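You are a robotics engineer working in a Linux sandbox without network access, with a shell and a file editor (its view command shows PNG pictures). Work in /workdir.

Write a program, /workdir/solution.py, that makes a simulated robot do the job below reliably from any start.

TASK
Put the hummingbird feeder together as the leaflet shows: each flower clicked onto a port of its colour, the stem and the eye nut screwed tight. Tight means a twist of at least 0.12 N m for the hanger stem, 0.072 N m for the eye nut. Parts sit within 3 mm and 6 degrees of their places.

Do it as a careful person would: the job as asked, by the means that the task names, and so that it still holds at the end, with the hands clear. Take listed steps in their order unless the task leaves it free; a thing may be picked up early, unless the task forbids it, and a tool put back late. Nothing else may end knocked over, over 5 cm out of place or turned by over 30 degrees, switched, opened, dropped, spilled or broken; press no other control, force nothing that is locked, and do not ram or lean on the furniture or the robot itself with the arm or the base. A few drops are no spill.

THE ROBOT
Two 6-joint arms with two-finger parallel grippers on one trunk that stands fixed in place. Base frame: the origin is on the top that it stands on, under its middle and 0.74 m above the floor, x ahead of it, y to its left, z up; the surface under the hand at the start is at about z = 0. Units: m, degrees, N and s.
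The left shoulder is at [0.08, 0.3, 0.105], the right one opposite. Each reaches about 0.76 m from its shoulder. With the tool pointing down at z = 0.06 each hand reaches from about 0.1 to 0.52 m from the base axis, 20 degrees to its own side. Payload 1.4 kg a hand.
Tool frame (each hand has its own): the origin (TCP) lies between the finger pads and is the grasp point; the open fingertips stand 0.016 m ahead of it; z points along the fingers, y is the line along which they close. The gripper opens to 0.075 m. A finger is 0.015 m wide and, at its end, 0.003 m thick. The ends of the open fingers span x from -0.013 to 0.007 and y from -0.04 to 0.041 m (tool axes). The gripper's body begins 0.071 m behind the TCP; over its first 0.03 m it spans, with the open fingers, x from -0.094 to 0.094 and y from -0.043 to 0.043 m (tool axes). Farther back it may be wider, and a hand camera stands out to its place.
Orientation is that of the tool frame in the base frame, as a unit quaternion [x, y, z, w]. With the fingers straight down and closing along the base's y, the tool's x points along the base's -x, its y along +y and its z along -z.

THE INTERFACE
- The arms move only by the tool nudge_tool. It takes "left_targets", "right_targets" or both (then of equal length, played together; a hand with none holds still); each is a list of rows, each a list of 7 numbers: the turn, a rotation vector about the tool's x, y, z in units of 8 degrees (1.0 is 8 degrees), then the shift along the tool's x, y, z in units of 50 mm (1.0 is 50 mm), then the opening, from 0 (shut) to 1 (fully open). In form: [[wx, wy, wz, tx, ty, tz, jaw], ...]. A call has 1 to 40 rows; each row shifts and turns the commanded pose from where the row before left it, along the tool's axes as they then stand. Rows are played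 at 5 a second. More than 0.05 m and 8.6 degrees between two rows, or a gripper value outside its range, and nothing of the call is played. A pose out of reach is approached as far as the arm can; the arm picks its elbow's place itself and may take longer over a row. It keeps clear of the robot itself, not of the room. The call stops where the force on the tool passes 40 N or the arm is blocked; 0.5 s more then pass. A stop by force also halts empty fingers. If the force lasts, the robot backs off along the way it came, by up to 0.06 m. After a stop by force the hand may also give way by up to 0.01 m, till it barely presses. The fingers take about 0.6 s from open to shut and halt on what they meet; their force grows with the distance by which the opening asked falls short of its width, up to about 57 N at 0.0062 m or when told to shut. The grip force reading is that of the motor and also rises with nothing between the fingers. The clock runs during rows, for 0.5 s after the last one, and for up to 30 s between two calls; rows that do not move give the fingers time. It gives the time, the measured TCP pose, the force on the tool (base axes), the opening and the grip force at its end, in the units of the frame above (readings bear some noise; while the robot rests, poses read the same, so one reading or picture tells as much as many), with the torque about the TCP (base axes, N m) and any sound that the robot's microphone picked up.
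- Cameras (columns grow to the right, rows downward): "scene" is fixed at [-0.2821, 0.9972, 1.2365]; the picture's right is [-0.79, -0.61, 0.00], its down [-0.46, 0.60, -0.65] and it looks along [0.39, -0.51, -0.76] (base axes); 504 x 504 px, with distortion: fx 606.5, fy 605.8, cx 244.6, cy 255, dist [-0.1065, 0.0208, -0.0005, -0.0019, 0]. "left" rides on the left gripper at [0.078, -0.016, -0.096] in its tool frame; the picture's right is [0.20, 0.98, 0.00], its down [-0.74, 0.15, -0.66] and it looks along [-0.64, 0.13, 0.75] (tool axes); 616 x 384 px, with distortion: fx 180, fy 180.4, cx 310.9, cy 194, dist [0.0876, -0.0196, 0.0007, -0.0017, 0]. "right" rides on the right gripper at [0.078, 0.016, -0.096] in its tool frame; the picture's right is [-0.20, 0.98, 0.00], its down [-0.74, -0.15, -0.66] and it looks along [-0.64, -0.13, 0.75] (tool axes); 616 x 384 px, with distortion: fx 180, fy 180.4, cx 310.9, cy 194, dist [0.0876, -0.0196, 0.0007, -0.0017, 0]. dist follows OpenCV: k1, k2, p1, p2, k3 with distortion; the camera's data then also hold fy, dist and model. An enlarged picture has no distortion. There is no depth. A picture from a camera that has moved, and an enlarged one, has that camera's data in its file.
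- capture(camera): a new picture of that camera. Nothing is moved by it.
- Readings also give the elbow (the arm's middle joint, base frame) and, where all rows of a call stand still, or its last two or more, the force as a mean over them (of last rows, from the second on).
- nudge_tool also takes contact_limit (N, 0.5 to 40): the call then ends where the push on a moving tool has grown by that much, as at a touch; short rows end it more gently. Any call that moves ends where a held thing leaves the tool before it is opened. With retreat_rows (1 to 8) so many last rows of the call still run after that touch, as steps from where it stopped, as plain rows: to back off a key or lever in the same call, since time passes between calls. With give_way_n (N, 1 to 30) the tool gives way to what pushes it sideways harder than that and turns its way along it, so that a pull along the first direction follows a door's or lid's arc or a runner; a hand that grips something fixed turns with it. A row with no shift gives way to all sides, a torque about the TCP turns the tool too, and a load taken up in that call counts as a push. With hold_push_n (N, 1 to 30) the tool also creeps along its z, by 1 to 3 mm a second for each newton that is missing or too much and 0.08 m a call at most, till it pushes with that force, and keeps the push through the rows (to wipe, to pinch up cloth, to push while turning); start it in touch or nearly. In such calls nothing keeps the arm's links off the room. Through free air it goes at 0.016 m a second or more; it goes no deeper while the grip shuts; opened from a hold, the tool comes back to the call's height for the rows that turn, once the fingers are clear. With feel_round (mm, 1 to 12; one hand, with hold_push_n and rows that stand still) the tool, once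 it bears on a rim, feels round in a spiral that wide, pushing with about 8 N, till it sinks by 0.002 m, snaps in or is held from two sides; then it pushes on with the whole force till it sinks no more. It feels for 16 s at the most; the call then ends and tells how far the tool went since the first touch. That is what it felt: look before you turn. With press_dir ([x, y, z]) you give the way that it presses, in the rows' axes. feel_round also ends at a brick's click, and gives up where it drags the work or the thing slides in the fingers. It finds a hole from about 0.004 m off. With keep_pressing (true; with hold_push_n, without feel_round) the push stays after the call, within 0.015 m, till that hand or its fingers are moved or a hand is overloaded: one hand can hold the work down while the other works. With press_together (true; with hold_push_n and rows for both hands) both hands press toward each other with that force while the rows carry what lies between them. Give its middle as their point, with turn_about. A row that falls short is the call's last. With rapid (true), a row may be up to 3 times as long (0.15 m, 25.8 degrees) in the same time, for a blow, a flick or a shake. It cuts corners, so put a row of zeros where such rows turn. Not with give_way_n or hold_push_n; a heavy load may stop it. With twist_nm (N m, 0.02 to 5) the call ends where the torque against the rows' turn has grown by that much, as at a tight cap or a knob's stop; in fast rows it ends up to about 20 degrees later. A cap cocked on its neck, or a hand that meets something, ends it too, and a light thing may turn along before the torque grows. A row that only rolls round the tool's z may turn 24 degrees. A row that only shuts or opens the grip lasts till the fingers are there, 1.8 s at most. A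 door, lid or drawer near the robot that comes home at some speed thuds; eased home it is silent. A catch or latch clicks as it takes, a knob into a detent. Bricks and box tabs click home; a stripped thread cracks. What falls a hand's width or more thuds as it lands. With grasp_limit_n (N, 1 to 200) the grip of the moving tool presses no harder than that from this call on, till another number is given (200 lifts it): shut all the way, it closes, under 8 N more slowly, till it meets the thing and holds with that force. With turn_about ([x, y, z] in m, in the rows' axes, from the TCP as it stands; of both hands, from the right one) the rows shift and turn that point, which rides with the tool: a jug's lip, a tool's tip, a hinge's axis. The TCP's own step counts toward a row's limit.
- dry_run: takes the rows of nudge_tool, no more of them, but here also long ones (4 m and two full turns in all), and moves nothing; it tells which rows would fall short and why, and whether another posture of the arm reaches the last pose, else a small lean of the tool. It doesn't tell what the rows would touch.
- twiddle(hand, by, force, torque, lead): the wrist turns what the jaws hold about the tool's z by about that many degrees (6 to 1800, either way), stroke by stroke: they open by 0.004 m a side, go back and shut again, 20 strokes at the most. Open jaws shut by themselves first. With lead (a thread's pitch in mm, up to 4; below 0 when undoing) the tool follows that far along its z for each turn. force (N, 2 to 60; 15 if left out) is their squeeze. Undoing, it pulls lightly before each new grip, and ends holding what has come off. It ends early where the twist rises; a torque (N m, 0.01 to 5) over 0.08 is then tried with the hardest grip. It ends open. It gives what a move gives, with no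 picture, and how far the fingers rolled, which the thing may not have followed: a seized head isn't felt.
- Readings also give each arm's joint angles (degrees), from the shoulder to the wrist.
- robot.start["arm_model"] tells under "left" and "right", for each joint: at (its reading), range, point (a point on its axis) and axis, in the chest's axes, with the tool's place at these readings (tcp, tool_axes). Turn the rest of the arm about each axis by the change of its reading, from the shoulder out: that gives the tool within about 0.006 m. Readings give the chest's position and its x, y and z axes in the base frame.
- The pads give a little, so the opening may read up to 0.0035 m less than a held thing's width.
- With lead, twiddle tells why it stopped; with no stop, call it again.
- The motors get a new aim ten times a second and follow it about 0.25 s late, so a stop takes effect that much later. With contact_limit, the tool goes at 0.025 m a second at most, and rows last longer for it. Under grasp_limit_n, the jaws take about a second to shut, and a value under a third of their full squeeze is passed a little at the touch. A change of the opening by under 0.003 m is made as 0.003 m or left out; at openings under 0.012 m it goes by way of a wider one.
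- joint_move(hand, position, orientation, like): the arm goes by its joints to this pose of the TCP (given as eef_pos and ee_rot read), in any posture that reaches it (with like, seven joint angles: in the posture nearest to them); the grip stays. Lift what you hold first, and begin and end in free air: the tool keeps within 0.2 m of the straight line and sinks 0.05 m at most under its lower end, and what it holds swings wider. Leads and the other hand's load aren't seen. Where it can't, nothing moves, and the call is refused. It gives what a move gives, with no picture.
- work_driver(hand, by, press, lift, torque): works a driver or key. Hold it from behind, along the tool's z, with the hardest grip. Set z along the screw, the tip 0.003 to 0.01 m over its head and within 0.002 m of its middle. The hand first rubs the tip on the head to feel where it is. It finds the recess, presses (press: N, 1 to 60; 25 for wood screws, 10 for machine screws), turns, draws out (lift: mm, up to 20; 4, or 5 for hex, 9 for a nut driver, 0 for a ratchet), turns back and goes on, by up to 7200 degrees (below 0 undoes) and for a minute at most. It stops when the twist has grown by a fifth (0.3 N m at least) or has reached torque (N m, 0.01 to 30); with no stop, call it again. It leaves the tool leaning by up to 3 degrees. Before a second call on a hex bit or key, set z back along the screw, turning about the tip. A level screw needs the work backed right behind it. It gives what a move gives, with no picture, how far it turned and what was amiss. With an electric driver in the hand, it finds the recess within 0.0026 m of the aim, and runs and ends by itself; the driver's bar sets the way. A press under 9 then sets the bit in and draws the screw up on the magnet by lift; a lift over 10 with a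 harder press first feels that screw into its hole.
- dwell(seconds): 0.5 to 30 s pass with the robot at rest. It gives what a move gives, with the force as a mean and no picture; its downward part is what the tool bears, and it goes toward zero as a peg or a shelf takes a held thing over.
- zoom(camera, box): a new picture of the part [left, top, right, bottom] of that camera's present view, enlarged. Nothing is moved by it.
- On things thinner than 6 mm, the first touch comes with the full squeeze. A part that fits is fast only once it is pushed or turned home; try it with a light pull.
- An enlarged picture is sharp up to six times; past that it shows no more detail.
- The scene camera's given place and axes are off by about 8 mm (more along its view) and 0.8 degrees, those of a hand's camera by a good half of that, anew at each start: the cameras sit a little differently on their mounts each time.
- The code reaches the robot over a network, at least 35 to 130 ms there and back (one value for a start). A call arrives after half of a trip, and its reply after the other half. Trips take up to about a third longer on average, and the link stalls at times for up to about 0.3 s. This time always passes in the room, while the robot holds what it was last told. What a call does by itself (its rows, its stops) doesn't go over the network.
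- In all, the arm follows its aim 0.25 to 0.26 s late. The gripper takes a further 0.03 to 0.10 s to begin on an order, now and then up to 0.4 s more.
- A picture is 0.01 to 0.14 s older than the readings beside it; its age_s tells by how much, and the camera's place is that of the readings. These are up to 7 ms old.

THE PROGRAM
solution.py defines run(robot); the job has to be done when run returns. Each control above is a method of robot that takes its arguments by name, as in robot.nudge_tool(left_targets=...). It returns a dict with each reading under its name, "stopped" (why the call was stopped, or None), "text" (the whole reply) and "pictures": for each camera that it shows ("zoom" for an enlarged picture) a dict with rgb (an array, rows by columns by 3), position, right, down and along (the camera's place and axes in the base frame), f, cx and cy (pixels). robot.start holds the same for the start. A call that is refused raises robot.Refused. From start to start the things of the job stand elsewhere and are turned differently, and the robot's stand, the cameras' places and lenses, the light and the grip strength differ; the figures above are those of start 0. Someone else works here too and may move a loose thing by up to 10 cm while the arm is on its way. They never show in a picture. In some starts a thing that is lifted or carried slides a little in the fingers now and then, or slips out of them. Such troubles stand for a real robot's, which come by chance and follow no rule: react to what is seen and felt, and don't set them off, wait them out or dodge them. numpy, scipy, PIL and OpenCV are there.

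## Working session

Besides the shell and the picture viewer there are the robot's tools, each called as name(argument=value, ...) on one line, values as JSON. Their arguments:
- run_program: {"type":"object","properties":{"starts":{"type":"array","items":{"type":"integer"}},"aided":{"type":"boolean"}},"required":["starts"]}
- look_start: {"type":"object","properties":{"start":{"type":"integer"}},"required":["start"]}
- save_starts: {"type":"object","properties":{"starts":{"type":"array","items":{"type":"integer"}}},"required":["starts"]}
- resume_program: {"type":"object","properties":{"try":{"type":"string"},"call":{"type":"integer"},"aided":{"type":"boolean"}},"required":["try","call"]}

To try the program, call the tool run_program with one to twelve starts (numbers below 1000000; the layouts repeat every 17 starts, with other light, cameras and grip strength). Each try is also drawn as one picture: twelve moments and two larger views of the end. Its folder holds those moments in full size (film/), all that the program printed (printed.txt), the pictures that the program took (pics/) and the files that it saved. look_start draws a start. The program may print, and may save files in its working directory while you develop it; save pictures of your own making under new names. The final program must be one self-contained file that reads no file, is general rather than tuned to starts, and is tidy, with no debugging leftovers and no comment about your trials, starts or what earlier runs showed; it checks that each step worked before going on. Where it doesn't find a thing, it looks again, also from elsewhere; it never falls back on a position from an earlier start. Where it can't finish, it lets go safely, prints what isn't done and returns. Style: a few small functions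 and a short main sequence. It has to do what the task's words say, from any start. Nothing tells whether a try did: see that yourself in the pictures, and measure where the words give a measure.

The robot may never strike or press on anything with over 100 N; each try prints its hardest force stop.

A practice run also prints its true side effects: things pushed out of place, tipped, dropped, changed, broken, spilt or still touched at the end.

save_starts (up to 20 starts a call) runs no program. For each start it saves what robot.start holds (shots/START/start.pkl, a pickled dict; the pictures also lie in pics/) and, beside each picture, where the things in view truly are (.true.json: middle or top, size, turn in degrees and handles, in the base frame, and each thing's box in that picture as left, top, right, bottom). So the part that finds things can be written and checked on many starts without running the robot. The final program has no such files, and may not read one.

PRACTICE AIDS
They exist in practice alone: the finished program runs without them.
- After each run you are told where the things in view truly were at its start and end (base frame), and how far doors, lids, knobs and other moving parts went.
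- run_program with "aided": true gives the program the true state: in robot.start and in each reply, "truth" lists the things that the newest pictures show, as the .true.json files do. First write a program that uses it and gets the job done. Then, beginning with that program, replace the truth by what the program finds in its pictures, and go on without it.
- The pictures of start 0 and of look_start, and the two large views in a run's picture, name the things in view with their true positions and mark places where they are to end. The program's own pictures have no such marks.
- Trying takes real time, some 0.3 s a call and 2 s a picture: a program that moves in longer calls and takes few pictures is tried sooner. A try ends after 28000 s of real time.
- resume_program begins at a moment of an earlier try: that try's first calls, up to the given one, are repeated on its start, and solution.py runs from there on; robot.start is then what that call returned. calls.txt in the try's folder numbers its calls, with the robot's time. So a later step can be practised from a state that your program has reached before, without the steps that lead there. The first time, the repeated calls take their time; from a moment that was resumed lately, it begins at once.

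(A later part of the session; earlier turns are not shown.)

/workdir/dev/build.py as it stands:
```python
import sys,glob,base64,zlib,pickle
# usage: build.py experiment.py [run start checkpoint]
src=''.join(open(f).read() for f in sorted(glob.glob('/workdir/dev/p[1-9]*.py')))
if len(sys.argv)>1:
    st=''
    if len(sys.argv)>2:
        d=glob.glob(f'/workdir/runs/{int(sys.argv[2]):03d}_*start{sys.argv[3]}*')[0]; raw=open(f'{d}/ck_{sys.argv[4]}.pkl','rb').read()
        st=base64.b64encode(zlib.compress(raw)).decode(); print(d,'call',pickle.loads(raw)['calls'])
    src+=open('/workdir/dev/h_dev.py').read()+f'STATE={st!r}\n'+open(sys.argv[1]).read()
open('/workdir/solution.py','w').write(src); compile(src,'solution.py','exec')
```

```bash
cd /workdir/dev; ls; wc -l p*.py h_dev.py build.py x1.py; cat p1_kin.py p2_shapes.py
```

```text
build.py
dv.py
e1.py
e2.py
e3.py
e4.py
explib.py
fit0.py
g1.py
g2.py
g3.py
g3b.py
g4.py
g5.py
g6.py
g7.py
h_dev.py
kfit.py
kin.py
lay.py
old_motion0.py
ov.py
p1_kin.py
p2_shapes.py
p3_vision.py
p3b_cal.py
p4_motion.py
p5_scene.py
p6_pick.py
pics4.pkl
pnp4.pkl
pnp7_2.pkl
pnp7_5.pkl
pnp7_9.pkl
t1.py
t10.py
t2.py
t3.py
t4.py
t5.py
t6.py
t7.py
t8.py
t9.py
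viz.py
x1.py
  145 p1_kin.py
   69 p2_shapes.py
  203 p3_vision.py
   76 p3b_cal.py
  188 p4_motion.py
  100 p5_scene.py
  136 p6_pick.py
   65 h_dev.py
   10 build.py
   25 x1.py
 1017 total
import itertools
from typing import NamedTuple

import cv2
import numpy as np
from scipy.ndimage import gaussian_filter1d, map_coordinates
from scipy.optimize import least_squares
from scipy.spatial.transform import Rotation

# ------------------------------------------------------------------ geometry

MM = 1e-3
DEG = np.pi / 180
UP = np.array([0.0, 0.0, 1.0])


def rot(axis, angle):
    """Rotation about axis 0, 1 or 2 (x, y, z); a stack of them for an array of angles."""
    c, s = np.cos(angle), np.sin(angle)
    i, j = (axis + 1) % 3, (axis + 2) % 3
    R = np.zeros(np.shape(angle) + (3, 3))
    R[..., axis, axis] = 1
    R[..., i, i], R[..., i, j], R[..., j, i], R[..., j, j] = c, -s, s, c
    return R


def turn(vector):
    return Rotation.from_rotvec(vector).as_matrix()


def turn_vector(R):
    return Rotation.from_matrix(R).as_rotvec()


def unit(v):
    return np.asarray(v, float) / np.linalg.norm(v, axis=-1, keepdims=True)


def pose(p=(0, 0, 0), R=np.eye(3)):
    T = np.zeros(np.shape(R)[:-2] + (4, 4))
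    T[..., :3, :3], T[..., :3, 3], T[..., 3, 3] = R, p, 1
    return T


inv = np.linalg.inv


def apply(T, points):
    return np.asarray(points) @ np.swapaxes(T[..., :3, :3], -1, -2) + (T[:3, 3] if T.ndim == 2 else T[:, None, :3, 3])


def nudged(T, x):
    """T shifted by x[:3] and turned about its own origin by x[3:], both in the outer frame."""
    return pose(T[:3, 3] + x[:3], turn(x[3:]) @ T[:3, :3])


def pose_error(T, reference):
    """The shift and turn that nudge the reference to T."""
    return np.concatenate([T[..., :3, 3] - reference[..., :3, 3],
                           turn_vector(T[..., :3, :3] @ np.swapaxes(reference[..., :3, :3], -1, -2))], -1)


def lifted(T, height):
    return pose(UP * height) @ T


def swung(T, centre, angle, axis=UP):
    """T turned about the line through centre."""
    return pose(centre, turn(axis * angle)) @ pose(-np.asarray(centre)) @ T


def heading(v):
    return np.arctan2(v[1], v[0])


def wrapped(angle, period=2 * np.pi):
    return (angle + period / 2) % period - period / 2


def slant(a, b=UP):
    return np.arccos(np.clip(np.dot(a, b), -1, 1))


# ---------------------------------------------------------------- kinematics
# Joints are in radians from the posture with the upper arm upright and the tool pointing down.

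SIDE = {"left": 1.0, "right": -1.0}
TOOL_DOWN = np.diag([-1.0, 1.0, -1.0])
WRIST_TO_TCP = np.array([0.044, 0.0, 0.1663])
JOINT_LOW = np.array([-140, -84, -85, -175, -84, -114]) * DEG
JOINT_HIGH = np.array([140, 114, 82, -3.5, 84, 114]) * DEG


def arm_base(hand):
    return np.array([0.06, 0.3 * SIDE[hand], 0.0])


def skeleton(hand, q):
    """Shoulder, elbow, forearm end and wrist centre, and the tool pose, for one posture or a stack."""
    q = np.asarray(q).T
    swing = rot(2, q[0])
    hand_axes = swing @ rot(1, q[1] + q[2] + q[3])
    shoulder = arm_base(hand) + swing @ [0.02, 0, 0.105]
    elbow = shoulder + swing @ rot(1, q[1]) @ [0, 0, 0.264]
    knuckle = elbow + swing @ rot(1, q[1] + q[2]) @ [0.245, 0, 0.06]
    wrist = knuckle + hand_axes @ [0, 0, -0.074]
    R = hand_axes @ rot(0, q[4]) @ rot(2, q[5]) @ TOOL_DOWN
    return shoulder, elbow, knuckle, wrist, pose(wrist + R @ WRIST_TO_TCP, R)


def forward(hand, q):
    return skeleton(hand, q)[-1]


def inverse(hand, T, stretch=0.97):
    """Joints for a tool pose; NaN where it lies beyond the arm's length."""
    wrist = T[:3, 3] - T[:3, :3] @ WRIST_TO_TCP - arm_base(hand)
    swing = heading(wrist)
    M = rot(2, -swing) @ T[:3, :3] @ TOOL_DOWN
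    pitch, side, roll = np.arctan2(M[0, 2], M[2, 2]), -np.arcsin(np.clip(M[1, 2], -1, 1)), np.arctan2(M[1, 0], M[1, 1])
    x = np.hypot(wrist[0], wrist[1]) - 0.02 + 0.074 * np.sin(pitch)
    z = wrist[2] - 0.105 + 0.074 * np.cos(pitch)
    upper, fore = 0.264, np.hypot(0.245, 0.06)
    c = (x * x + z * z - upper ** 2 - fore ** 2) / (2 * upper * fore)
    if abs(c) > stretch:
        return np.full(6, np.nan)
    bend = np.arccos(c)
    shoulder = np.arctan2(x, z) - np.arctan2(fore * np.sin(bend), upper + fore * c)
    elbow = bend - np.arctan2(0.245, 0.06)
    return np.array([swing, shoulder, elbow, pitch - shoulder - elbow, side, roll])


def joint_margin(q):
    """Degrees left to the nearest joint limit over all postures q; negative when out of reach."""
    q = np.asarray(q)
    return -90.0 if np.isnan(q).any() else min((q - JOINT_LOW).min(), (JOINT_HIGH - q).min()) / DEG


def tool_axes(yaw, lean):
    """Tool that points down and, by lean, toward the heading yaw; the camera is then behind and below."""
    return rot(2, yaw) @ rot(1, -lean) @ TOOL_DOWN


def bearing(hand, point):
    return heading(np.asarray(point)[:2] - arm_base(hand)[:2])


# --------------------------------------------------------------------- parts
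# Sizes are written in mm. A part's frame lies on the table under it, with z up.


def around(radius, n):
    return radius * rot(2, np.arange(n) * 2 * np.pi / n)[:, :2, 0]


def circle(radius, z, at=(0, 0), n=48):
    return np.c_[around(radius, n) + at, np.full(n, z)] * MM


def lathe(*profile, at=(0, 0), n=48):
    """A convex piece, turned from (radius, z) pairs."""
    return np.vstack([circle(radius, z, at, n) for radius, z in profile])


def hoop(section, n):
    """The convex pieces of a ring with the given (radius, z) section."""
    cuts = np.stack([circle(radius, z, n=n) for radius, z in section], 1)
    return [np.vstack(pair) for pair in zip(cuts, np.roll(cuts, 1, 0))]


def moved(T, pieces):
    return [apply(T, piece) for piece in pieces]


class Kind(NamedTuple):
    name: str
    shape: list  # (colour, convex pieces) whose outline shows against what lies behind
    body: list  # (radius, bottom, top) of the cylinders that enclose it
    patch: tuple  # colour, height, inner and outer radius of its patch from above, and its least contrast
    period: float = 0  # degrees after which it looks the same again; 0 for a round thing


def flower_shape(colour, bottom=0):
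    petals = [lathe((6.4, bottom), (8.2, bottom + 1.8), (8.2, 9.2), (6.4, 11), at=at, n=24) for at in around(6, 5)]
    return [(colour, petals), ("black", [circle(1.7, 11)])]


PORTS = [(colour, at) for colour, at in zip(["yellow", "white"] * 3, around(53, 6))]
SPOKE = np.vstack([circle(2, r, at=(0, 4), n=8)[:, [2, 0, 1]] for r in (79, 101)])
EYE = moved(pose(UP * 28 * MM, rot(0, 90 * DEG)), hoop(around(2, 12) + (11, 0), 12))
NUT_PIECES = [lathe((11.9, 0), (13, 1.1), (13, 12.2), (4, 18.3))] + EYE
NUT_LYING = pose([-14 * MM, 0, 13 * MM], rot(1, 90 * DEG) @ rot(2, 90 * DEG))

BASIN = Kind("basin", [("white", [lathe((83, 27), (83, 30.3), n=96), lathe((74.4, 30), (74.4, 42.5), n=96)]),
                       ("yellow", [lathe((2.8, 43), (2.8, 84))])],
             [(83, 0, 43), (3, 0, 84)], ("white", 35, 0, 78, 4))
RING = Kind("perch ring", [("red", hoop(around(2.9, 12) + (101, 3), 36) + hoop([(76, 0), (76, 10.8), (79.5, 0), (79.5, 10.8)], 36)
                            + [SPOKE @ rot(2, k * 60 * DEG) for k in range(6)])],
            [(104, 0, 11)], ("red", 5, 72, 106, 20), 60)
COVER = Kind("cover", [("red", [lathe((77, 0), (79, 2.5), (76, 6), n=96), lathe((13, 6), (13, 22))])]
             + [(colour, [circle(10.2, 6, at), lathe((3.5, 6), (3.5, 14), at=at)]) for colour, at in PORTS],
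             [(79, 0, 14), (13, 0, 22)], ("red", 5, 0, 77, 50), 120)
YELLOW = Kind("yellow flower", flower_shape("yellow"), [(14, 0, 11)], ("yellow", 7, 0, 12, 50), 72)
WHITE = Kind("white flower", flower_shape("white", bottom=4), [(14, 0, 11)], ("white", 9, 0, 11, 8), 72)  # its foot lies in shade
SEAL = Kind("sealing ring", [("black", [lathe((10.5, 0), (12, 1.5), (12, 6.5), (10.5, 8))])], [(12, 0, 8)], ("black", 4, 0, 10, 50))
STEM = Kind("hanger stem", [("yellow", [lathe((11.9, 0), (13, 1.1), (13, 12.5), (4, 18.3)), lathe((3.9, 18), (3.9, 66)),
                                        lathe((4, 64), (11, 67.6), (11, 70)), lathe((2.8, 70), (2.8, 121))])],
            [(13, 0, 18), (4, 0, 121), (11, 64, 70)], ("yellow", 7, 0, 11, 35))
GUARD = Kind("rain guard", [("green", [lathe((60, 0), (60, 1), (12, 19), n=96), lathe((12, 19), (12, 28))])],
             [(60, 0, 8), (40, 0, 16), (12, 0, 28)], ("green", 3, 0, 58, 30))
MOAT = Kind("ant moat", [("red", [lathe((26, 0), (28, 1.5), (28, 26))])], [(28, 0, 27)], ("red", 13, 0, 25, 35))
NUT = Kind("eye nut", [("yellow", moved(NUT_LYING, NUT_PIECES))], [(22, 0, 26)], ("yellow", 13, 0, 18, 25), 360)
LARGE = [COVER, BASIN, RING, GUARD, MOAT]
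KIT = LARGE + [STEM] + [YELLOW] * 3 + [NUT, SEAL] + [WHITE] * 3
```

```bash
cd /workdir/dev; cat p3_vision.py p3b_cal.py
```

```text
# -------------------------------------------------------------------- vision

# How far a part may be from where it is expected: shift and turn along x, y and z.
ROUGHLY = (0.02, 0.02, 0.015, 0.06, 0.06, 0.5)
ON_TABLE = (0.02, 0.02, 0.003, 0.015, 0.015, 0.5)


class Picture:
    """An undistorted picture with the pose of its camera, and the arm and posture it was taken from."""

    def __init__(self, data, camera, hand=None, q=None):
        self.rgb, self.camera, self.hand, self.q = data["rgb"].astype(np.float32), camera, hand, q
        self.f, self.centre = data["f"], np.array([data["cx"], data["cy"]])
        self.size = np.array(self.rgb.shape[1::-1])
        r, g, b = cv2.split(self.rgb)
        self.shade = dict(red=r - g, green=g - r, yellow=np.minimum(r, g) - b, white=np.minimum(r, g),
                          black=-np.maximum(np.maximum(r, g), b))
        self.dark = self.shade["black"] > -65

    def pixels(self, points):
        P = apply(inv(self.camera), points)
        return P[..., :2] / np.maximum(P[..., 2:], 0.01) * self.f + self.centre

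    def ray(self, pixel):
        return unit(self.camera[:3, :3] @ np.r_[(pixel - self.centre) / self.f, 1])

    def inside(self, pixels, border=3):
        return ((pixels > border) & (pixels < self.size - 1 - border)).all(-1)


def sample(image, pixels, order=1):
    return map_coordinates(image, [pixels[..., 1], pixels[..., 0]], order=order, mode="nearest")


def silhouette(picture, pieces, T):
    """The pieces' corners in space, the two ends of each side of their outlines, and the mask that they cover."""
    points = apply(T, np.vstack(pieces))
    pixels = picture.pixels(points).astype(np.float32)
    mask, sides, first = np.zeros(picture.dark.shape, np.uint8), [], 0
    for piece in pieces:
        hull = first + cv2.convexHull(pixels[first:first + len(piece)], returnPoints=False)[:, 0]
        cv2.fillConvexPoly(mask, np.int32(pixels[hull] * 16), 1, shift=4)
        sides.append([hull, np.r_[hull[1:], hull[0]]])
        first += len(piece)
    return points, np.hstack(sides), mask


def outline(picture, pieces, T, screen=0):
    """Points along the part of the pieces' outline that is in view, and its outward normals in the picture."""
    points, (a, b), mask = silhouette(picture, pieces, T)
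    side = picture.pixels(points[b]) - picture.pixels(points[a])
    length = np.linalg.norm(side, axis=1) + 1e-9
    run = np.cumsum(length)
    along = np.arange(0.5, run[-1], np.clip(run[-1] / 150, 1.5, 6))
    k = np.searchsorted(run, along)
    points = points[b[k]] + (points[a[k]] - points[b[k]]) * ((run[k] - along) / length[k])[:, None]
    normals = side[k, ::-1] * (1, -1) / length[k, None]
    beside = picture.pixels(points) + 2 * normals
    keep = picture.inside(beside) & (sample(mask | screen, beside, 0) == 0)
    return points[keep], normals[keep]


def edge_offsets(picture, colour, pixels, normals, reach):
    """How far along each normal the colour ends, and whether it clearly does; NaN where a finger is in the way."""
    steps = np.arange(-reach - 2, reach + 2.1, 0.5)
    profile = sample(picture.shade[colour], pixels[:, None] + normals[:, None] * steps[:, None])
    fall = -2 * gaussian_filter1d(profile, 2, axis=1, order=1)
    k = 2 + np.argmax((fall * np.exp(-0.5 * (steps / reach) ** 2))[:, 2:-2], axis=1)
    before, peak, after = (fall[np.arange(len(k)), k + d] for d in (-1, 0, 1))
    offsets = steps[k] + 0.25 * np.clip((before - after) / np.minimum(before - 2 * peak + after, -1e-6), -2, 2)
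    if colour != "black":
        hidden = sample(picture.dark, pixels + normals * (offsets[:, None] + 3), 0) | sample(picture.dark, pixels - normals, 0)
        offsets[hidden] = np.nan
    return offsets, peak > 4


def fit(picture, shape, guess, spread, doubt=0.008, screen=0):
    """Pull a shape onto its edges in the picture, from a guess that is off by up to doubt.
    Gives the pose, its covariance and the share of the outline that lies on an edge."""
    T, prior = guess, np.diag(np.r_[np.array(spread, float) ** -2, 0.3 ** -2])
    reach = np.clip(doubt * picture.f / np.linalg.norm(T[:3, 3] - picture.camera[:3, 3]), 3, 40)
    for reach in np.geomspace(reach, 2.5, 6):
        slopes, offsets, clear = [], [], []
        for colour, pieces in shape:
            points, normals = outline(picture, pieces, T, screen)
            offset, strong = edge_offsets(picture, colour, picture.pixels(points), normals, reach)
            P = apply(inv(picture.camera), points)
            push = np.c_[normals, -(normals * P[:, :2]).sum(1) / P[:, 2]] * picture.f / P[:, 2:] @ picture.camera[:3, :3].T
            slopes.append(np.c_[push, np.cross(points - T[:3, 3], push), np.ones(len(P))])
            offsets.append(offset)
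            clear.append(strong)
        slopes, offsets, clear = np.vstack(slopes), np.hstack(offsets), np.hstack(clear)
        shown = ~np.isnan(offsets)
        J, y = slopes[shown & clear], offsets[shown & clear]
        drift, step = np.r_[pose_error(T, guess), 0], np.zeros(7)
        for scale in np.geomspace(reach, reach / 4, 4):
            weight = 1 / (1 + ((y - J @ step) / scale) ** 2) / (scale ** 2 * max(0.5, len(y) / 150))
            information = J.T * weight @ J + prior
            step = np.linalg.solve(information, J.T * weight @ y - prior @ drift)
        T = nudged(T, step[:6])
    return T, inv(information)[:6, :6], (abs(y - J @ step) < 0.6 + picture.f / 800).sum() / max(shown.sum(), 15)


def best_turn(picture, kind, guess):
    """The turn about z and the small shift that put most of a part's colours where the picture has them."""
    shifts = np.mgrid[-2:3, -2:3, :1].reshape(3, -1).T * (3.5 if kind.period == 360 else 2) * MM
    turns = rot(2, np.arange(0, kind.period, min(kind.period / 12, 10)) * DEG)
    poses = guess @ pose(shifts, turns[:, None].repeat(len(shifts), 1)).reshape(-1, 4, 4)
    score = 0
    for colour, pieces in kind.shape:
        marks = np.vstack([0.3 * p.mean(0) + 0.7 * p[::1 + sum(map(len, pieces)) // 60] for p in pieces])
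        score = score + sample(picture.shade[colour], picture.pixels(apply(poses, marks)), 0).mean(1)
    return poses[np.argmax(score)]


def match(picture, kind, guess, spread, doubt=0.008, screen=0):
    """Fit a part whose turn about z is not known."""
    if 0 < kind.period < 360:
        guess = fit(picture, kind.shape[:1], guess, spread, doubt, screen)[0]
    if kind.period:
        guess, doubt = best_turn(picture, kind, guess), 0.004
    return fit(picture, kind.shape, guess, spread, doubt, screen)


def patch_votes(picture, kind, grid, cell):
    """For each cell of a grid on the table, how clearly a patch like the part stands out there from plain surroundings."""
    colour, height, inner, outer, least = kind.patch
    points = grid + UP * height * MM
    pixels = picture.pixels(points).astype(np.float32)
    valid = picture.inside(pixels) & (unit(picture.camera[:3, 3] - points)[..., 2] > 0.4)
    robot = cv2.remap(np.uint8(picture.dark), pixels, None, cv2.INTER_NEAREST)
    if colour == "black":
        robot = cv2.morphologyEx(robot, cv2.MORPH_OPEN, np.ones((11, 11)))
    shade, valid = cv2.remap(picture.shade[colour], pixels, None, cv2.INTER_LINEAR), np.float32(valid & (robot == 0))
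    n = int((outer + 20) * MM / cell)
    radius = np.hypot(*np.mgrid[-n:n + 1, -n:n + 1]) * cell / MM

    def means(zone, *images):
        share, *sums = (cv2.filter2D(valid * image, -1, np.float32(zone / zone.sum())) for image in (1, *images))
        return [np.where(share > 0.5, total / np.maximum(share, 0.1), np.nan) for total in sums]

    around_it, square = means((radius > outer + 7) & (radius < outer + 20), shade, shade ** 2)
    contrast = means((radius >= inner) & (radius <= outer), shade)[0] - around_it
    return np.nan_to_num(contrast / (abs(contrast) + least + 2 * np.sqrt(abs(square - around_it ** 2))) - 0.15)


def patches(pictures, kind, centre, reach, most):
    """The places within reach of centre where the pictures best agree on a patch like the part."""
    outer = kind.patch[3] * MM
    cell = max(0.003, outer / 14)
    margin = int((outer + 0.02) / cell)
    x, y = (np.arange(-n, n + 1) * cell for n in np.int32(np.full(2, reach) / cell) + margin)
    grid = np.dstack(np.meshgrid(centre[0] + x, centre[1] + y, 0))
    inner = np.s_[margin:-margin, margin:-margin]
    votes, grid, found = sum(patch_votes(picture, kind, grid, cell) for picture in pictures)[inner], grid[inner], []
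    while len(found) < most and votes.max() > 0:
        found.append(grid[np.unravel_index(votes.argmax(), votes.shape)])
        votes[np.linalg.norm(grid - found[-1], axis=-1) < outer + 0.015] = 0
    return found


def stands_alone(picture, kind, T):
    """Whether what was fitted has the part's hue and lies on a plain surface."""
    mask = silhouette(picture, kind.shape[0][1], T)[2]
    width = max(2, int(0.004 * picture.f / np.linalg.norm(T[:3, 3] - picture.camera[:3, 3])))
    near, far = (cv2.dilate(mask, np.ones((3, 3)), iterations=k * width) for k in (1, 3))
    band = picture.rgb[(far > near) & ~picture.dark]
    if len(band) < 10 or not mask.any():
        return False
    plain = np.ptp(band, axis=1) < 0.25 * band.max(1)
    if plain.mean() < 0.5:
        return False
    r, g, b = np.median(picture.rgb[(mask > 0) & (~picture.dark | (kind is SEAL))], axis=0) / np.median(band[plain], axis=0)
    return {"yellow": 0.86 < g / r < 1.05 if kind is YELLOW else 0.65 < g / r < 0.89, "red": g < 0.6 * r, "green": g > 1.3 * r,
            "white": min(r, g, b) > 0.85, "black": max(r, g, b) < 0.5}[kind.patch[0]]


def detect(picture, kind, centre, reach, most, spread=ON_TABLE):
    """Pose, covariance and score of each likely part of a kind within reach of centre."""
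    fits = [match(picture, kind, pose(place), spread) for place in patches([picture], kind, centre, reach, most)]
    return [(T, covariance, score) for T, covariance, score in fits
            if score > 0.55 and abs(T[2, 3]) < 3 * spread[2] and stands_alone(picture, kind, T)]


LEAFLET_SLOPE = np.arctan2(0.143, 0.265)
LEAFLET_PRINT = {"red": [(150, 58), (150, 128), (50, 120), (-52, 35), (-52, 120), (-150, 120), (-52, 232), (-150, 218), (48, 27)],
                 "green": [(150, 24), (-50, 65), (-148, 155), (-138, 52), (-165, 52)]}


def find_leaflet(pictures):
    """The pose of the middle of the leaflet's front edge, from the red and green of its drawings."""
    tries = np.mgrid[0.34:0.7:0.015, -0.5:0.7:0.012, -0.35:0.36:0.07].reshape(3, -1).T
    for finer in (0.3, 0.1, 0):
        poses, score = pose(tries * (1, 1, 0), rot(2, tries[:, 2])), 0
        for colour, marks in LEAFLET_PRINT.items():
            points = apply(poses, np.insert(marks, 0, 0, axis=1) * MM @ rot(1, LEAFLET_SLOPE).T)
            for picture in pictures:
                pixels = picture.pixels(points)
                score = score + (np.clip(sample(picture.shade[colour], pixels, 0), 0, 50) * picture.inside(pixels)).sum(1)
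        tries = tries[np.argmax(score)] + np.mgrid[-5:6, -5:6, -5:6].reshape(3, -1).T * finer * np.array([0.015, 0.012, 0.07])
    return poses[np.argmax(score)]


# --------------------------------------------------------------- calibration
# Per arm: six joint offsets, then the shift and turn of its base, then those of its camera.

USUAL_ERRORS = np.r_[np.zeros(10), -0.9 * DEG, np.zeros(7)]
ERROR_SPREAD = np.r_[np.array([0.5, 0.5, 0.8, 2.5, 1.2, 2]) * DEG, np.array([10, 3, 3]) * MM, np.array([0.2, 0.25, 0.05]) * DEG,
                     np.full(3, 5 * MM), np.full(3, 0.35 * DEG)]
FINGERTIPS = np.array([[6.1, -39, 13.7], [6.1, 39, 13.7]]) * MM


def true_stand(hand, errors):
    return nudged(pose(arm_base(hand)), errors[6:12]) @ pose(-arm_base(hand))


def true_tool(hand, errors, q):
    return true_stand(hand, errors) @ forward(hand, q + errors[:6])


def camera_mount(hand, errors):
    right, along = unit([0.2025 * SIDE[hand], 0.9793, 0]), unit([-0.6423, 0.1324 * SIDE[hand], 0.755])
    axes = Rotation.from_matrix(np.c_[right, np.cross(along, right), along]).as_matrix()
    return nudged(pose([0.078, -0.0162 * SIDE[hand], -0.0965], axes), errors[12:])


class Sighting(NamedTuple):
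    hand: str
    q: np.ndarray
    seen: np.ndarray  # the part's pose in the camera's frame
    weight: np.ndarray  # turns its errors of place and tilt into standard deviations


def sighting(picture, T, covariance):
    floor = np.diag(np.r_[[1 * MM] * 3, [0.3 * DEG] * 2] ** 2)
    return Sighting(picture.hand, picture.q, inv(picture.camera) @ T, inv(np.linalg.cholesky(covariance[:5, :5] + floor)))


def calibrate(groups, tips):
    """The arms' errors that make all sightings of each part (a group) agree on one upright pose on the table."""
    index = np.repeat(np.arange(len(groups)), [len(group) for group in groups])
    hands, q, seen, weight = map(np.array, zip(*itertools.chain(*groups)))

    def unpack(x):
        return dict(zip(SIDE, USUAL_ERRORS + ERROR_SPREAD * x.reshape(2, -1)))

    def poses(errors):
        T = np.zeros_like(seen)
        for hand, e in errors.items():
            T[hands == hand] = true_tool(hand, e, q[hands == hand]) @ camera_mount(hand, e) @ seen[hands == hand]
        return T

    def misfit(x):
        errors = unpack(x[:36])
        T = poses(errors)
        off = np.c_[T[:, :2, 3] - x[36:].reshape(-1, 2)[index] / 100, T[:, 2, 3], -T[:, 1, 2], T[:, 0, 2]]
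        off = (weight @ off[..., None])[..., 0]
        size = (off ** 2).sum(1, keepdims=True) / 10 + 1e-9
        tip_off = [(unit(apply(inv(camera_mount(hand, errors[hand])), FINGERTIPS)) - rays).ravel() / 0.001 for hand, rays in tips.items()]
        return np.hstack([(off * np.sqrt(np.log1p(size) / size)).ravel(), *tip_off, x[:36]])

    T = poses(unpack(np.zeros(36)))
    x = np.r_[np.zeros(36), np.ravel([np.median(T[index == k, :2, 3], axis=0) * 100 for k in range(len(groups))])]
    x = least_squares(misfit, x, max_nfev=40, ftol=1e-4).x
    return unpack(x[:36]), x[36:].reshape(-1, 2) / 100


def fingertip_rays(pictures):
    """The directions of the open fingers' two tips, from pictures of them before different backgrounds."""
    picture, rays = pictures[0], []
    dark = np.max([-p.shade["black"] for p in pictures], axis=0) < 110
    dark = cv2.morphologyEx(np.uint8(dark), cv2.MORPH_OPEN, np.ones((3, 3)))
    rows, columns = np.nonzero(dark)
    for half in (columns < picture.centre[0], columns > picture.centre[0]):
        end = np.argsort(rows[half], kind="stable")[:int(picture.f ** 2 / 4000)]
        rays.append(np.r_[(np.array([columns[half][end].mean(), rows[half][end].mean()]) - picture.centre) / picture.f, 1])
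    return unit(rays)
```

```bash
cd /workdir/dev; cat p4_motion.py p5_scene.py
```

```text
# -------------------------------------------------------------------- motion

FRICTION = np.array([0.28, 0.95, 0.85, 0.8, 0.58, 0.75]) * DEG  # how far each joint trails its aim
FULL_OPENING = 0.075


class Failed(Exception):
    """A step did not work out."""


class Arm:
    """One arm: its readings, corrected by its calibration, and its moves by postures."""

    def __init__(self, robot, hand):
        self.robot, self.hand, self.errors = robot, hand, USUAL_ERRORS
        self.read(robot.start)
        self.aim, self.way, self.opening = self.q, np.zeros(6), FULL_OPENING
        self.held, self.grip = None, None  # the part in the fingers, and its pose in the tool's frame

    def read(self, reply):
        self.reply, self.width = reply, reply[self.hand + "_width"]
        axes = Rotation.from_quat(reply[self.hand + "_ee_rot"]).as_matrix()
        self.q = inverse(self.hand, pose(reply[self.hand + "_eef_pos"], axes), stretch=1)

    def tool(self, q=None):
        return true_tool(self.hand, self.errors, self.q if q is None else q)

    def camera(self, q=None):
        return self.tool(q) @ camera_mount(self.hand, self.errors)

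    def joints(self, T):
        return inverse(self.hand, inv(true_stand(self.hand, self.errors)) @ T) - self.errors[:6]

    def rows(self, postures):
        """Rows that lead each joint by as much as it trails."""
        rest, rows = self.q, []
        for q in postures:
            moving = abs(q - rest) > 0.1 * DEG
            self.way, rest = np.where(moving, np.sign(q - rest), self.way), np.where(moving, q, rest)
            aim = np.where(moving, q + FRICTION * self.way, self.aim)
            step, self.aim = inv(forward(self.hand, self.aim)) @ forward(self.hand, aim), aim
            rows.append(np.r_[turn_vector(step[:3, :3]) / (8 * DEG), step[:3, 3] / 0.05, self.opening / FULL_OPENING].tolist())
        return rows

    def photo(self, target=None, size=0.0):
        """A picture of the whole view, or one enlarged to show size metres round the target."""
        centre, half = np.array([308.0, 192.0]), np.array([308.0, 192.0])
        if target is not None:
            P = apply(inv(self.camera()), target)
            half = half * np.clip(size * 185 / P[2] * np.linalg.norm(P) / P[2] / 192, 1 / 5, 1)
            centre = np.clip(centre + 185 * P[:2] / P[2], half, 2 * centre - half)
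        data = self.robot.zoom(camera=self.hand, box=np.r_[centre - half, centre + half].tolist())["pictures"]["zoom"]
        return Picture(data, self.camera(), self.hand, self.q)


def play(moves, **options):
    """Run postures, given as lists of one length by arm, and note where the arms got to."""
    robot = next(iter(moves)).robot
    reply = robot.nudge_tool(**{arm.hand + "_targets": arm.rows(postures) for arm, postures in moves.items()}, **options)
    for arm in moves:
        before = arm.q
        arm.read(reply)
        slid = (arm.q - before) * arm.way > 1.5 * DEG
        cut_short = reply["stopped"] or "out of reach" in reply["text"]
        arm.aim = np.where(slid | bool(cut_short), arm.q + FRICTION * arm.way, arm.aim)
    return reply


def paced(hand, corners, speed):
    """Postures at one row's distance along straight lines between joint postures, slowing toward the end."""
    path = np.vstack([np.linspace(a, b, 12) for a, b in zip(corners, corners[1:])])
    T = forward(hand, path)
    steps = pose_error(T[1:], T[:-1])
    rows = np.maximum(np.linalg.norm(steps[:, :3], axis=1) / 0.05, np.linalg.norm(steps[:, 3:], axis=1) / (11 * DEG)) / speed
    run = np.r_[0, np.cumsum(rows + 1e-9)]
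    left = np.r_[0, 0.15, 0.5, np.arange(1.1, run[-1], 1)]
    return np.array([np.interp(run[-1] - left[left < run[-1]][::-1], run, joint) for joint in path.T]).T


def sweep(routes, speed=1.0):
    """Move arms together through their routes' postures."""
    paths = {arm: paced(arm.hand, [arm.q, *route], speed) for arm, route in routes.items()}
    n = max(map(len, paths.values())) + 1
    for first in range(0, n, 40):
        rows = np.arange(first, min(first + 40, n))
        reply = play({arm: path[np.minimum(rows, len(path) - 1)] for arm, path in paths.items()}, rapid=True)
        if reply["stopped"]:
            break
    return reply


def between(A, B, n):
    """n poses on the straight way from A to B."""
    return [nudged(A, pose_error(B, A) * k / n) for k in range(1, n + 1)]


def slide(arm, T, speed=0.3):
    """Move the tool along a straight line."""
    route = [arm.joints(P) for P in between(arm.tool(), T, 4)]
    if joint_margin(route) < -2.5:
        raise Failed("out of the %s arm's reach" % arm.hand)
    return sweep({arm: route}, speed)


def set_jaws(arm, opening, **options):
    arm.opening = min(opening, FULL_OPENING)
    return play({arm: [arm.q]}, **options)


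# ----------------------------------------------------------------- clearance


def hand_spheres(hand, opening):
    """Spheres (x, y, z, radius) in the tool's frame that enclose the hand; the two fingertips come first."""
    y = opening / 2 / MM
    finger = [(0, y + 2, 11, 5), (-3, y + 4, -4, 10), (-8, y + 8, -25, 15), (-10, y + 12, -52, 19), (-40, y + 12, -54, 19),
              (-75, y + 10, -66, 16), (-44, 30, -82, 33)]
    body = [(-44, 0, -120, 35), (-44, 0, -170, 55), (40, -8 * SIDE[hand], -110, 13), (85, -17 * SIDE[hand], -104, 22)]
    return np.array([(a, side * b, c, r) for a, b, c, r in finger for side in (1, -1)] + body) * MM


def arm_spheres(arm, q, opening, carried=()):
    """Centres and radii of spheres round the hand, what it carries and the forearm, for a stack of postures."""
    _, elbow, knuckle, wrist, _ = skeleton(arm.hand, q)
    spheres = np.vstack([hand_spheres(arm.hand, opening), *carried])
    links = [elbow + (knuckle - elbow) * share for share in np.linspace(0, 1, 5)] + [wrist]
    return np.hstack([apply(arm.tool(q), spheres[:, :3]), np.stack(links, 1)]), np.r_[spheres[:, 3], [0.045] * len(links)]


def part_spheres(kind, grip):
    rims = [circle(radius, z, n=6 + int(radius / 5)) for radius, *ends in kind.body for z in ends]
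    return [np.insert(apply(grip, rim), 3, 0, axis=1) for rim in rims]


def gap_to_rod(points, a, b, radius):
    share = np.clip(((points - a) * (b - a)).sum(-1) / ((b - a) ** 2).sum(-1), 0, 1)
    return np.linalg.norm(points - a - share[..., None] * (b - a), axis=-1) - radius


def clearance(scene, arm, q, opening, carried=(), ignore=()):
    """For each posture, the least gap to the things, the robot itself and, but for the fingers' ends, the table."""
    q = np.atleast_2d(q)
    points, radii = arm_spheres(arm, q, opening, carried)
    shoulder, elbow = (joint[:, None] for joint in skeleton(arm.hand, q)[:2])
    gaps = [gap_to_rod(points, np.zeros(3), np.array([-0.17, 0, 0.56]), 0.06), points[..., 2] + 0.02 * (radii < 0.012)]
    own = np.minimum(gap_to_rod(points, arm_base(arm.hand), shoulder, 0.06), gap_to_rod(points, shoulder, elbow, 0.045))
    gaps.append(np.where(np.arange(len(radii)) < len(radii) - 6, own, 1))
    other = scene.other(arm)
    centres, sizes = arm_spheres(other, other.q[None], other.opening)
    gaps.append((np.linalg.norm(points[:, :, None] - centres[0, 6:], axis=-1) - sizes[6:]).min(-1) - 0.02)
    other_shoulder, other_elbow = skeleton(other.hand, other.q)[:2]
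    gaps += [gap_to_rod(points, arm_base(other.hand), other_shoulder, 0.07), gap_to_rod(points, other_shoulder, other_elbow, 0.06)]
    x, y, z = np.moveaxis(apply(inv(scene.leaflet), points), -1, 0)
    gaps.append(np.max([z * np.sin(LEAFLET_SLOPE) - x * np.cos(LEAFLET_SLOPE), abs(y) - 0.215, z - 0.27, x - 0.2], axis=0))
    for part in scene.parts:
        if part not in ignore and part is not arm.held:
            x, y, z = np.moveaxis(points - part.pose[:3, 3], -1, 0)
            for radius, bottom, top in np.array(part.kind.body) * MM:
                gaps.append(np.hypot(np.maximum(np.hypot(x, y) - radius, 0), np.maximum(np.maximum(bottom - z, z - top), 0)))
    return (np.min(gaps, axis=0) - radii).min(1)


def travel(scene, arm, goal, speed=1.0):
    """Go to a posture by the shortest of many routes that keeps well clear of everything."""
    carried = part_spheres(arm.held.kind, arm.grip) if arm.held else ()
    ends = clearance(scene, arm, [arm.q, goal], arm.opening, carried)

    def shortfall(route):
        path = paced(arm.hand, [arm.q, *route], 0.4)
        tips = arm.tool(path)[:, :3, 3]
        wanted = np.min([ends[k] - 0.002 + 0.25 * np.linalg.norm(tips - arm.tool(q)[:3, 3], axis=1) for k, q in enumerate((arm.q, goal))], axis=0)
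        return (np.minimum(wanted, 0.025) - clearance(scene, arm, path, arm.opening, carried)).max(initial=0)

    random, routes = np.random.default_rng(0), [[goal]]
    for size in np.linspace(0.03, 1, 150):
        rise = size * (np.array([0, -25, -12, 10, 0, 0]) + random.normal(size=(2, 6)) * (12, 15, 15, 20, 8, 30)) * DEG
        share = np.sort(random.random(2) * 2 - 0.5).clip(0, 1)[:, None]
        routes.append([*np.clip(arm.q + (goal - arm.q) * share + rise, JOINT_LOW, JOINT_HIGH), goal])
    best = np.inf, None
    for route in routes:
        best = min(best, (shortfall(route), route), key=lambda entry: entry[0])
        if best[0] <= 0:
            break
    if best[0] > 0.015:
        raise Failed("no free way for the %s arm" % arm.hand)
    return sweep({arm: best[1]}, speed)


# --------------------------------------------------------------------- scene


class Part:
    def __init__(self, kind, T):
        self.kind, self.pose, self.mounted = kind, T, False

    @property
    def place(self):
        return self.pose[:3, 3]


def apart(a, b):
    return np.linalg.norm(np.asarray(a)[:2] - np.asarray(b)[:2])


def look_out(azimuth, roll=0):
    """A posture high over the table with the tool pointing down."""
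    return np.array([azimuth, 0, 0, -6, 0, roll]) * DEG


class Scene:
    """The two arms and what they have seen."""

    def __init__(self, robot):
        self.robot, self.parts, self.leaflet = robot, [], None
        self.left, self.right = self.arms = Arm(robot, "left"), Arm(robot, "right")

    def other(self, arm):
        return self.right if arm is self.left else self.left

    def of(self, kind):
        return [part for part in self.parts if part.kind is kind]

    def calibrate(self, groups, tips, pictures):
        errors, places = calibrate(groups, tips)
        for arm in self.arms:
            arm.errors = errors[arm.hand]
            for picture in pictures:
                if picture.hand == arm.hand:
                    picture.camera = arm.camera(picture.q)
        return places

    def has_room_for(self, kind, place, among):
        """Whether a part could lie there: not in the robot's feet, behind the leaflet's front or within a known part."""
        x, y, _ = apply(inv(self.leaflet), place)
        in_foot = abs(place[0] - 0.06) < 0.04 and abs(abs(place[1]) - 0.3) < 0.105 or apart(place, (0, 0)) < 0.06
        return not (in_foot or (x > -0.005 and abs(y) < 0.215)
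                    or any(apart(place, part.place) < 0.85 * MM * (part.kind.body[0][0] + kind.body[0][0]) for part in among))


def gather(scene, pictures, kinds, known=(), spread=ON_TABLE):
    """The parts of the given kinds that the pictures show best, each with its sightings."""
    found = {}
    for kind, wanted in itertools.groupby(kinds):
        count, candidates = len(list(wanted)), []
        places = [place for place in patches(pictures, kind, (0.3, 0), (0.45, 0.88), 30) if scene.has_room_for(kind, place, [*known, *found])]
        for place in places[:count + 3]:
            views = sorted((p for p in pictures if p.inside(p.pixels(place))), key=lambda p: apart(p.camera[:3, 3], place))
            seen = [(score, T, sighting(picture, T, covariance)) for picture in views[:9]
                    for T, covariance, score in detect(picture, kind, place, 4 * spread[2], 1, spread)]
            if sum(entry[0] - 0.6 for entry in seen) > 0.25:
                candidates.append(sorted(seen, key=lambda entry: -entry[0]))
        for seen in sorted(candidates, key=lambda seen: -sum(entry[0] - 0.6 for entry in seen))[:count]:
            T = seen[0][1]
            found[Part(kind, pose(T[:3, 3] * (1, 1, 0), rot(2, heading(T[:, 0]))))] = [entry[2] for entry in seen]
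    return found


def look_round(scene, azimuths, pictures, tips):
    rolls = [-90, 0, 90]
    for pair in azimuths:
        for roll in rolls:
            sweep({arm: [look_out(azimuth, roll)] for arm, azimuth in zip(scene.arms, pair)}, 1.2)
            for arm in scene.arms:
                pictures.append(arm.photo())
                if roll == 0:
                    tips[arm.hand].append(arm.photo(apply(arm.tool(), FINGERTIPS.mean(0)), 0.035))
        rolls.reverse()


def survey(scene):
    """Look over the table with both hands, calibrate the arms on what they see, and note where everything lies."""
    sweep({arm: [arm.joints(pose(lifted(arm.tool(), 0.055)[:3, 3], tool_axes(0, 9 * DEG))), look_out(0)] for arm in scene.arms})
    pictures, tips = [], {"left": [], "right": []}
    for azimuths in ([(-55, -55), (0, 0), (55, 55)], [(100, 28), (28, -28), (-28, -100)]):
        look_round(scene, azimuths, pictures, tips)
        rays = {hand: fingertip_rays(tips[hand]) for hand in tips}
        scene.leaflet = find_leaflet(pictures)
        scene.calibrate(gather(scene, pictures, LARGE, spread=ROUGHLY).values(), rays, pictures)
        scene.leaflet = find_leaflet(pictures)
        found = gather(scene, pictures, KIT)
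        for part, place in zip(found, scene.calibrate(found.values(), rays, pictures)):
            part.pose[:2, 3] = place
        scene.parts = list(found)
        if len(found) == len(KIT):
            return
    raise Failed("not all parts were found")
```

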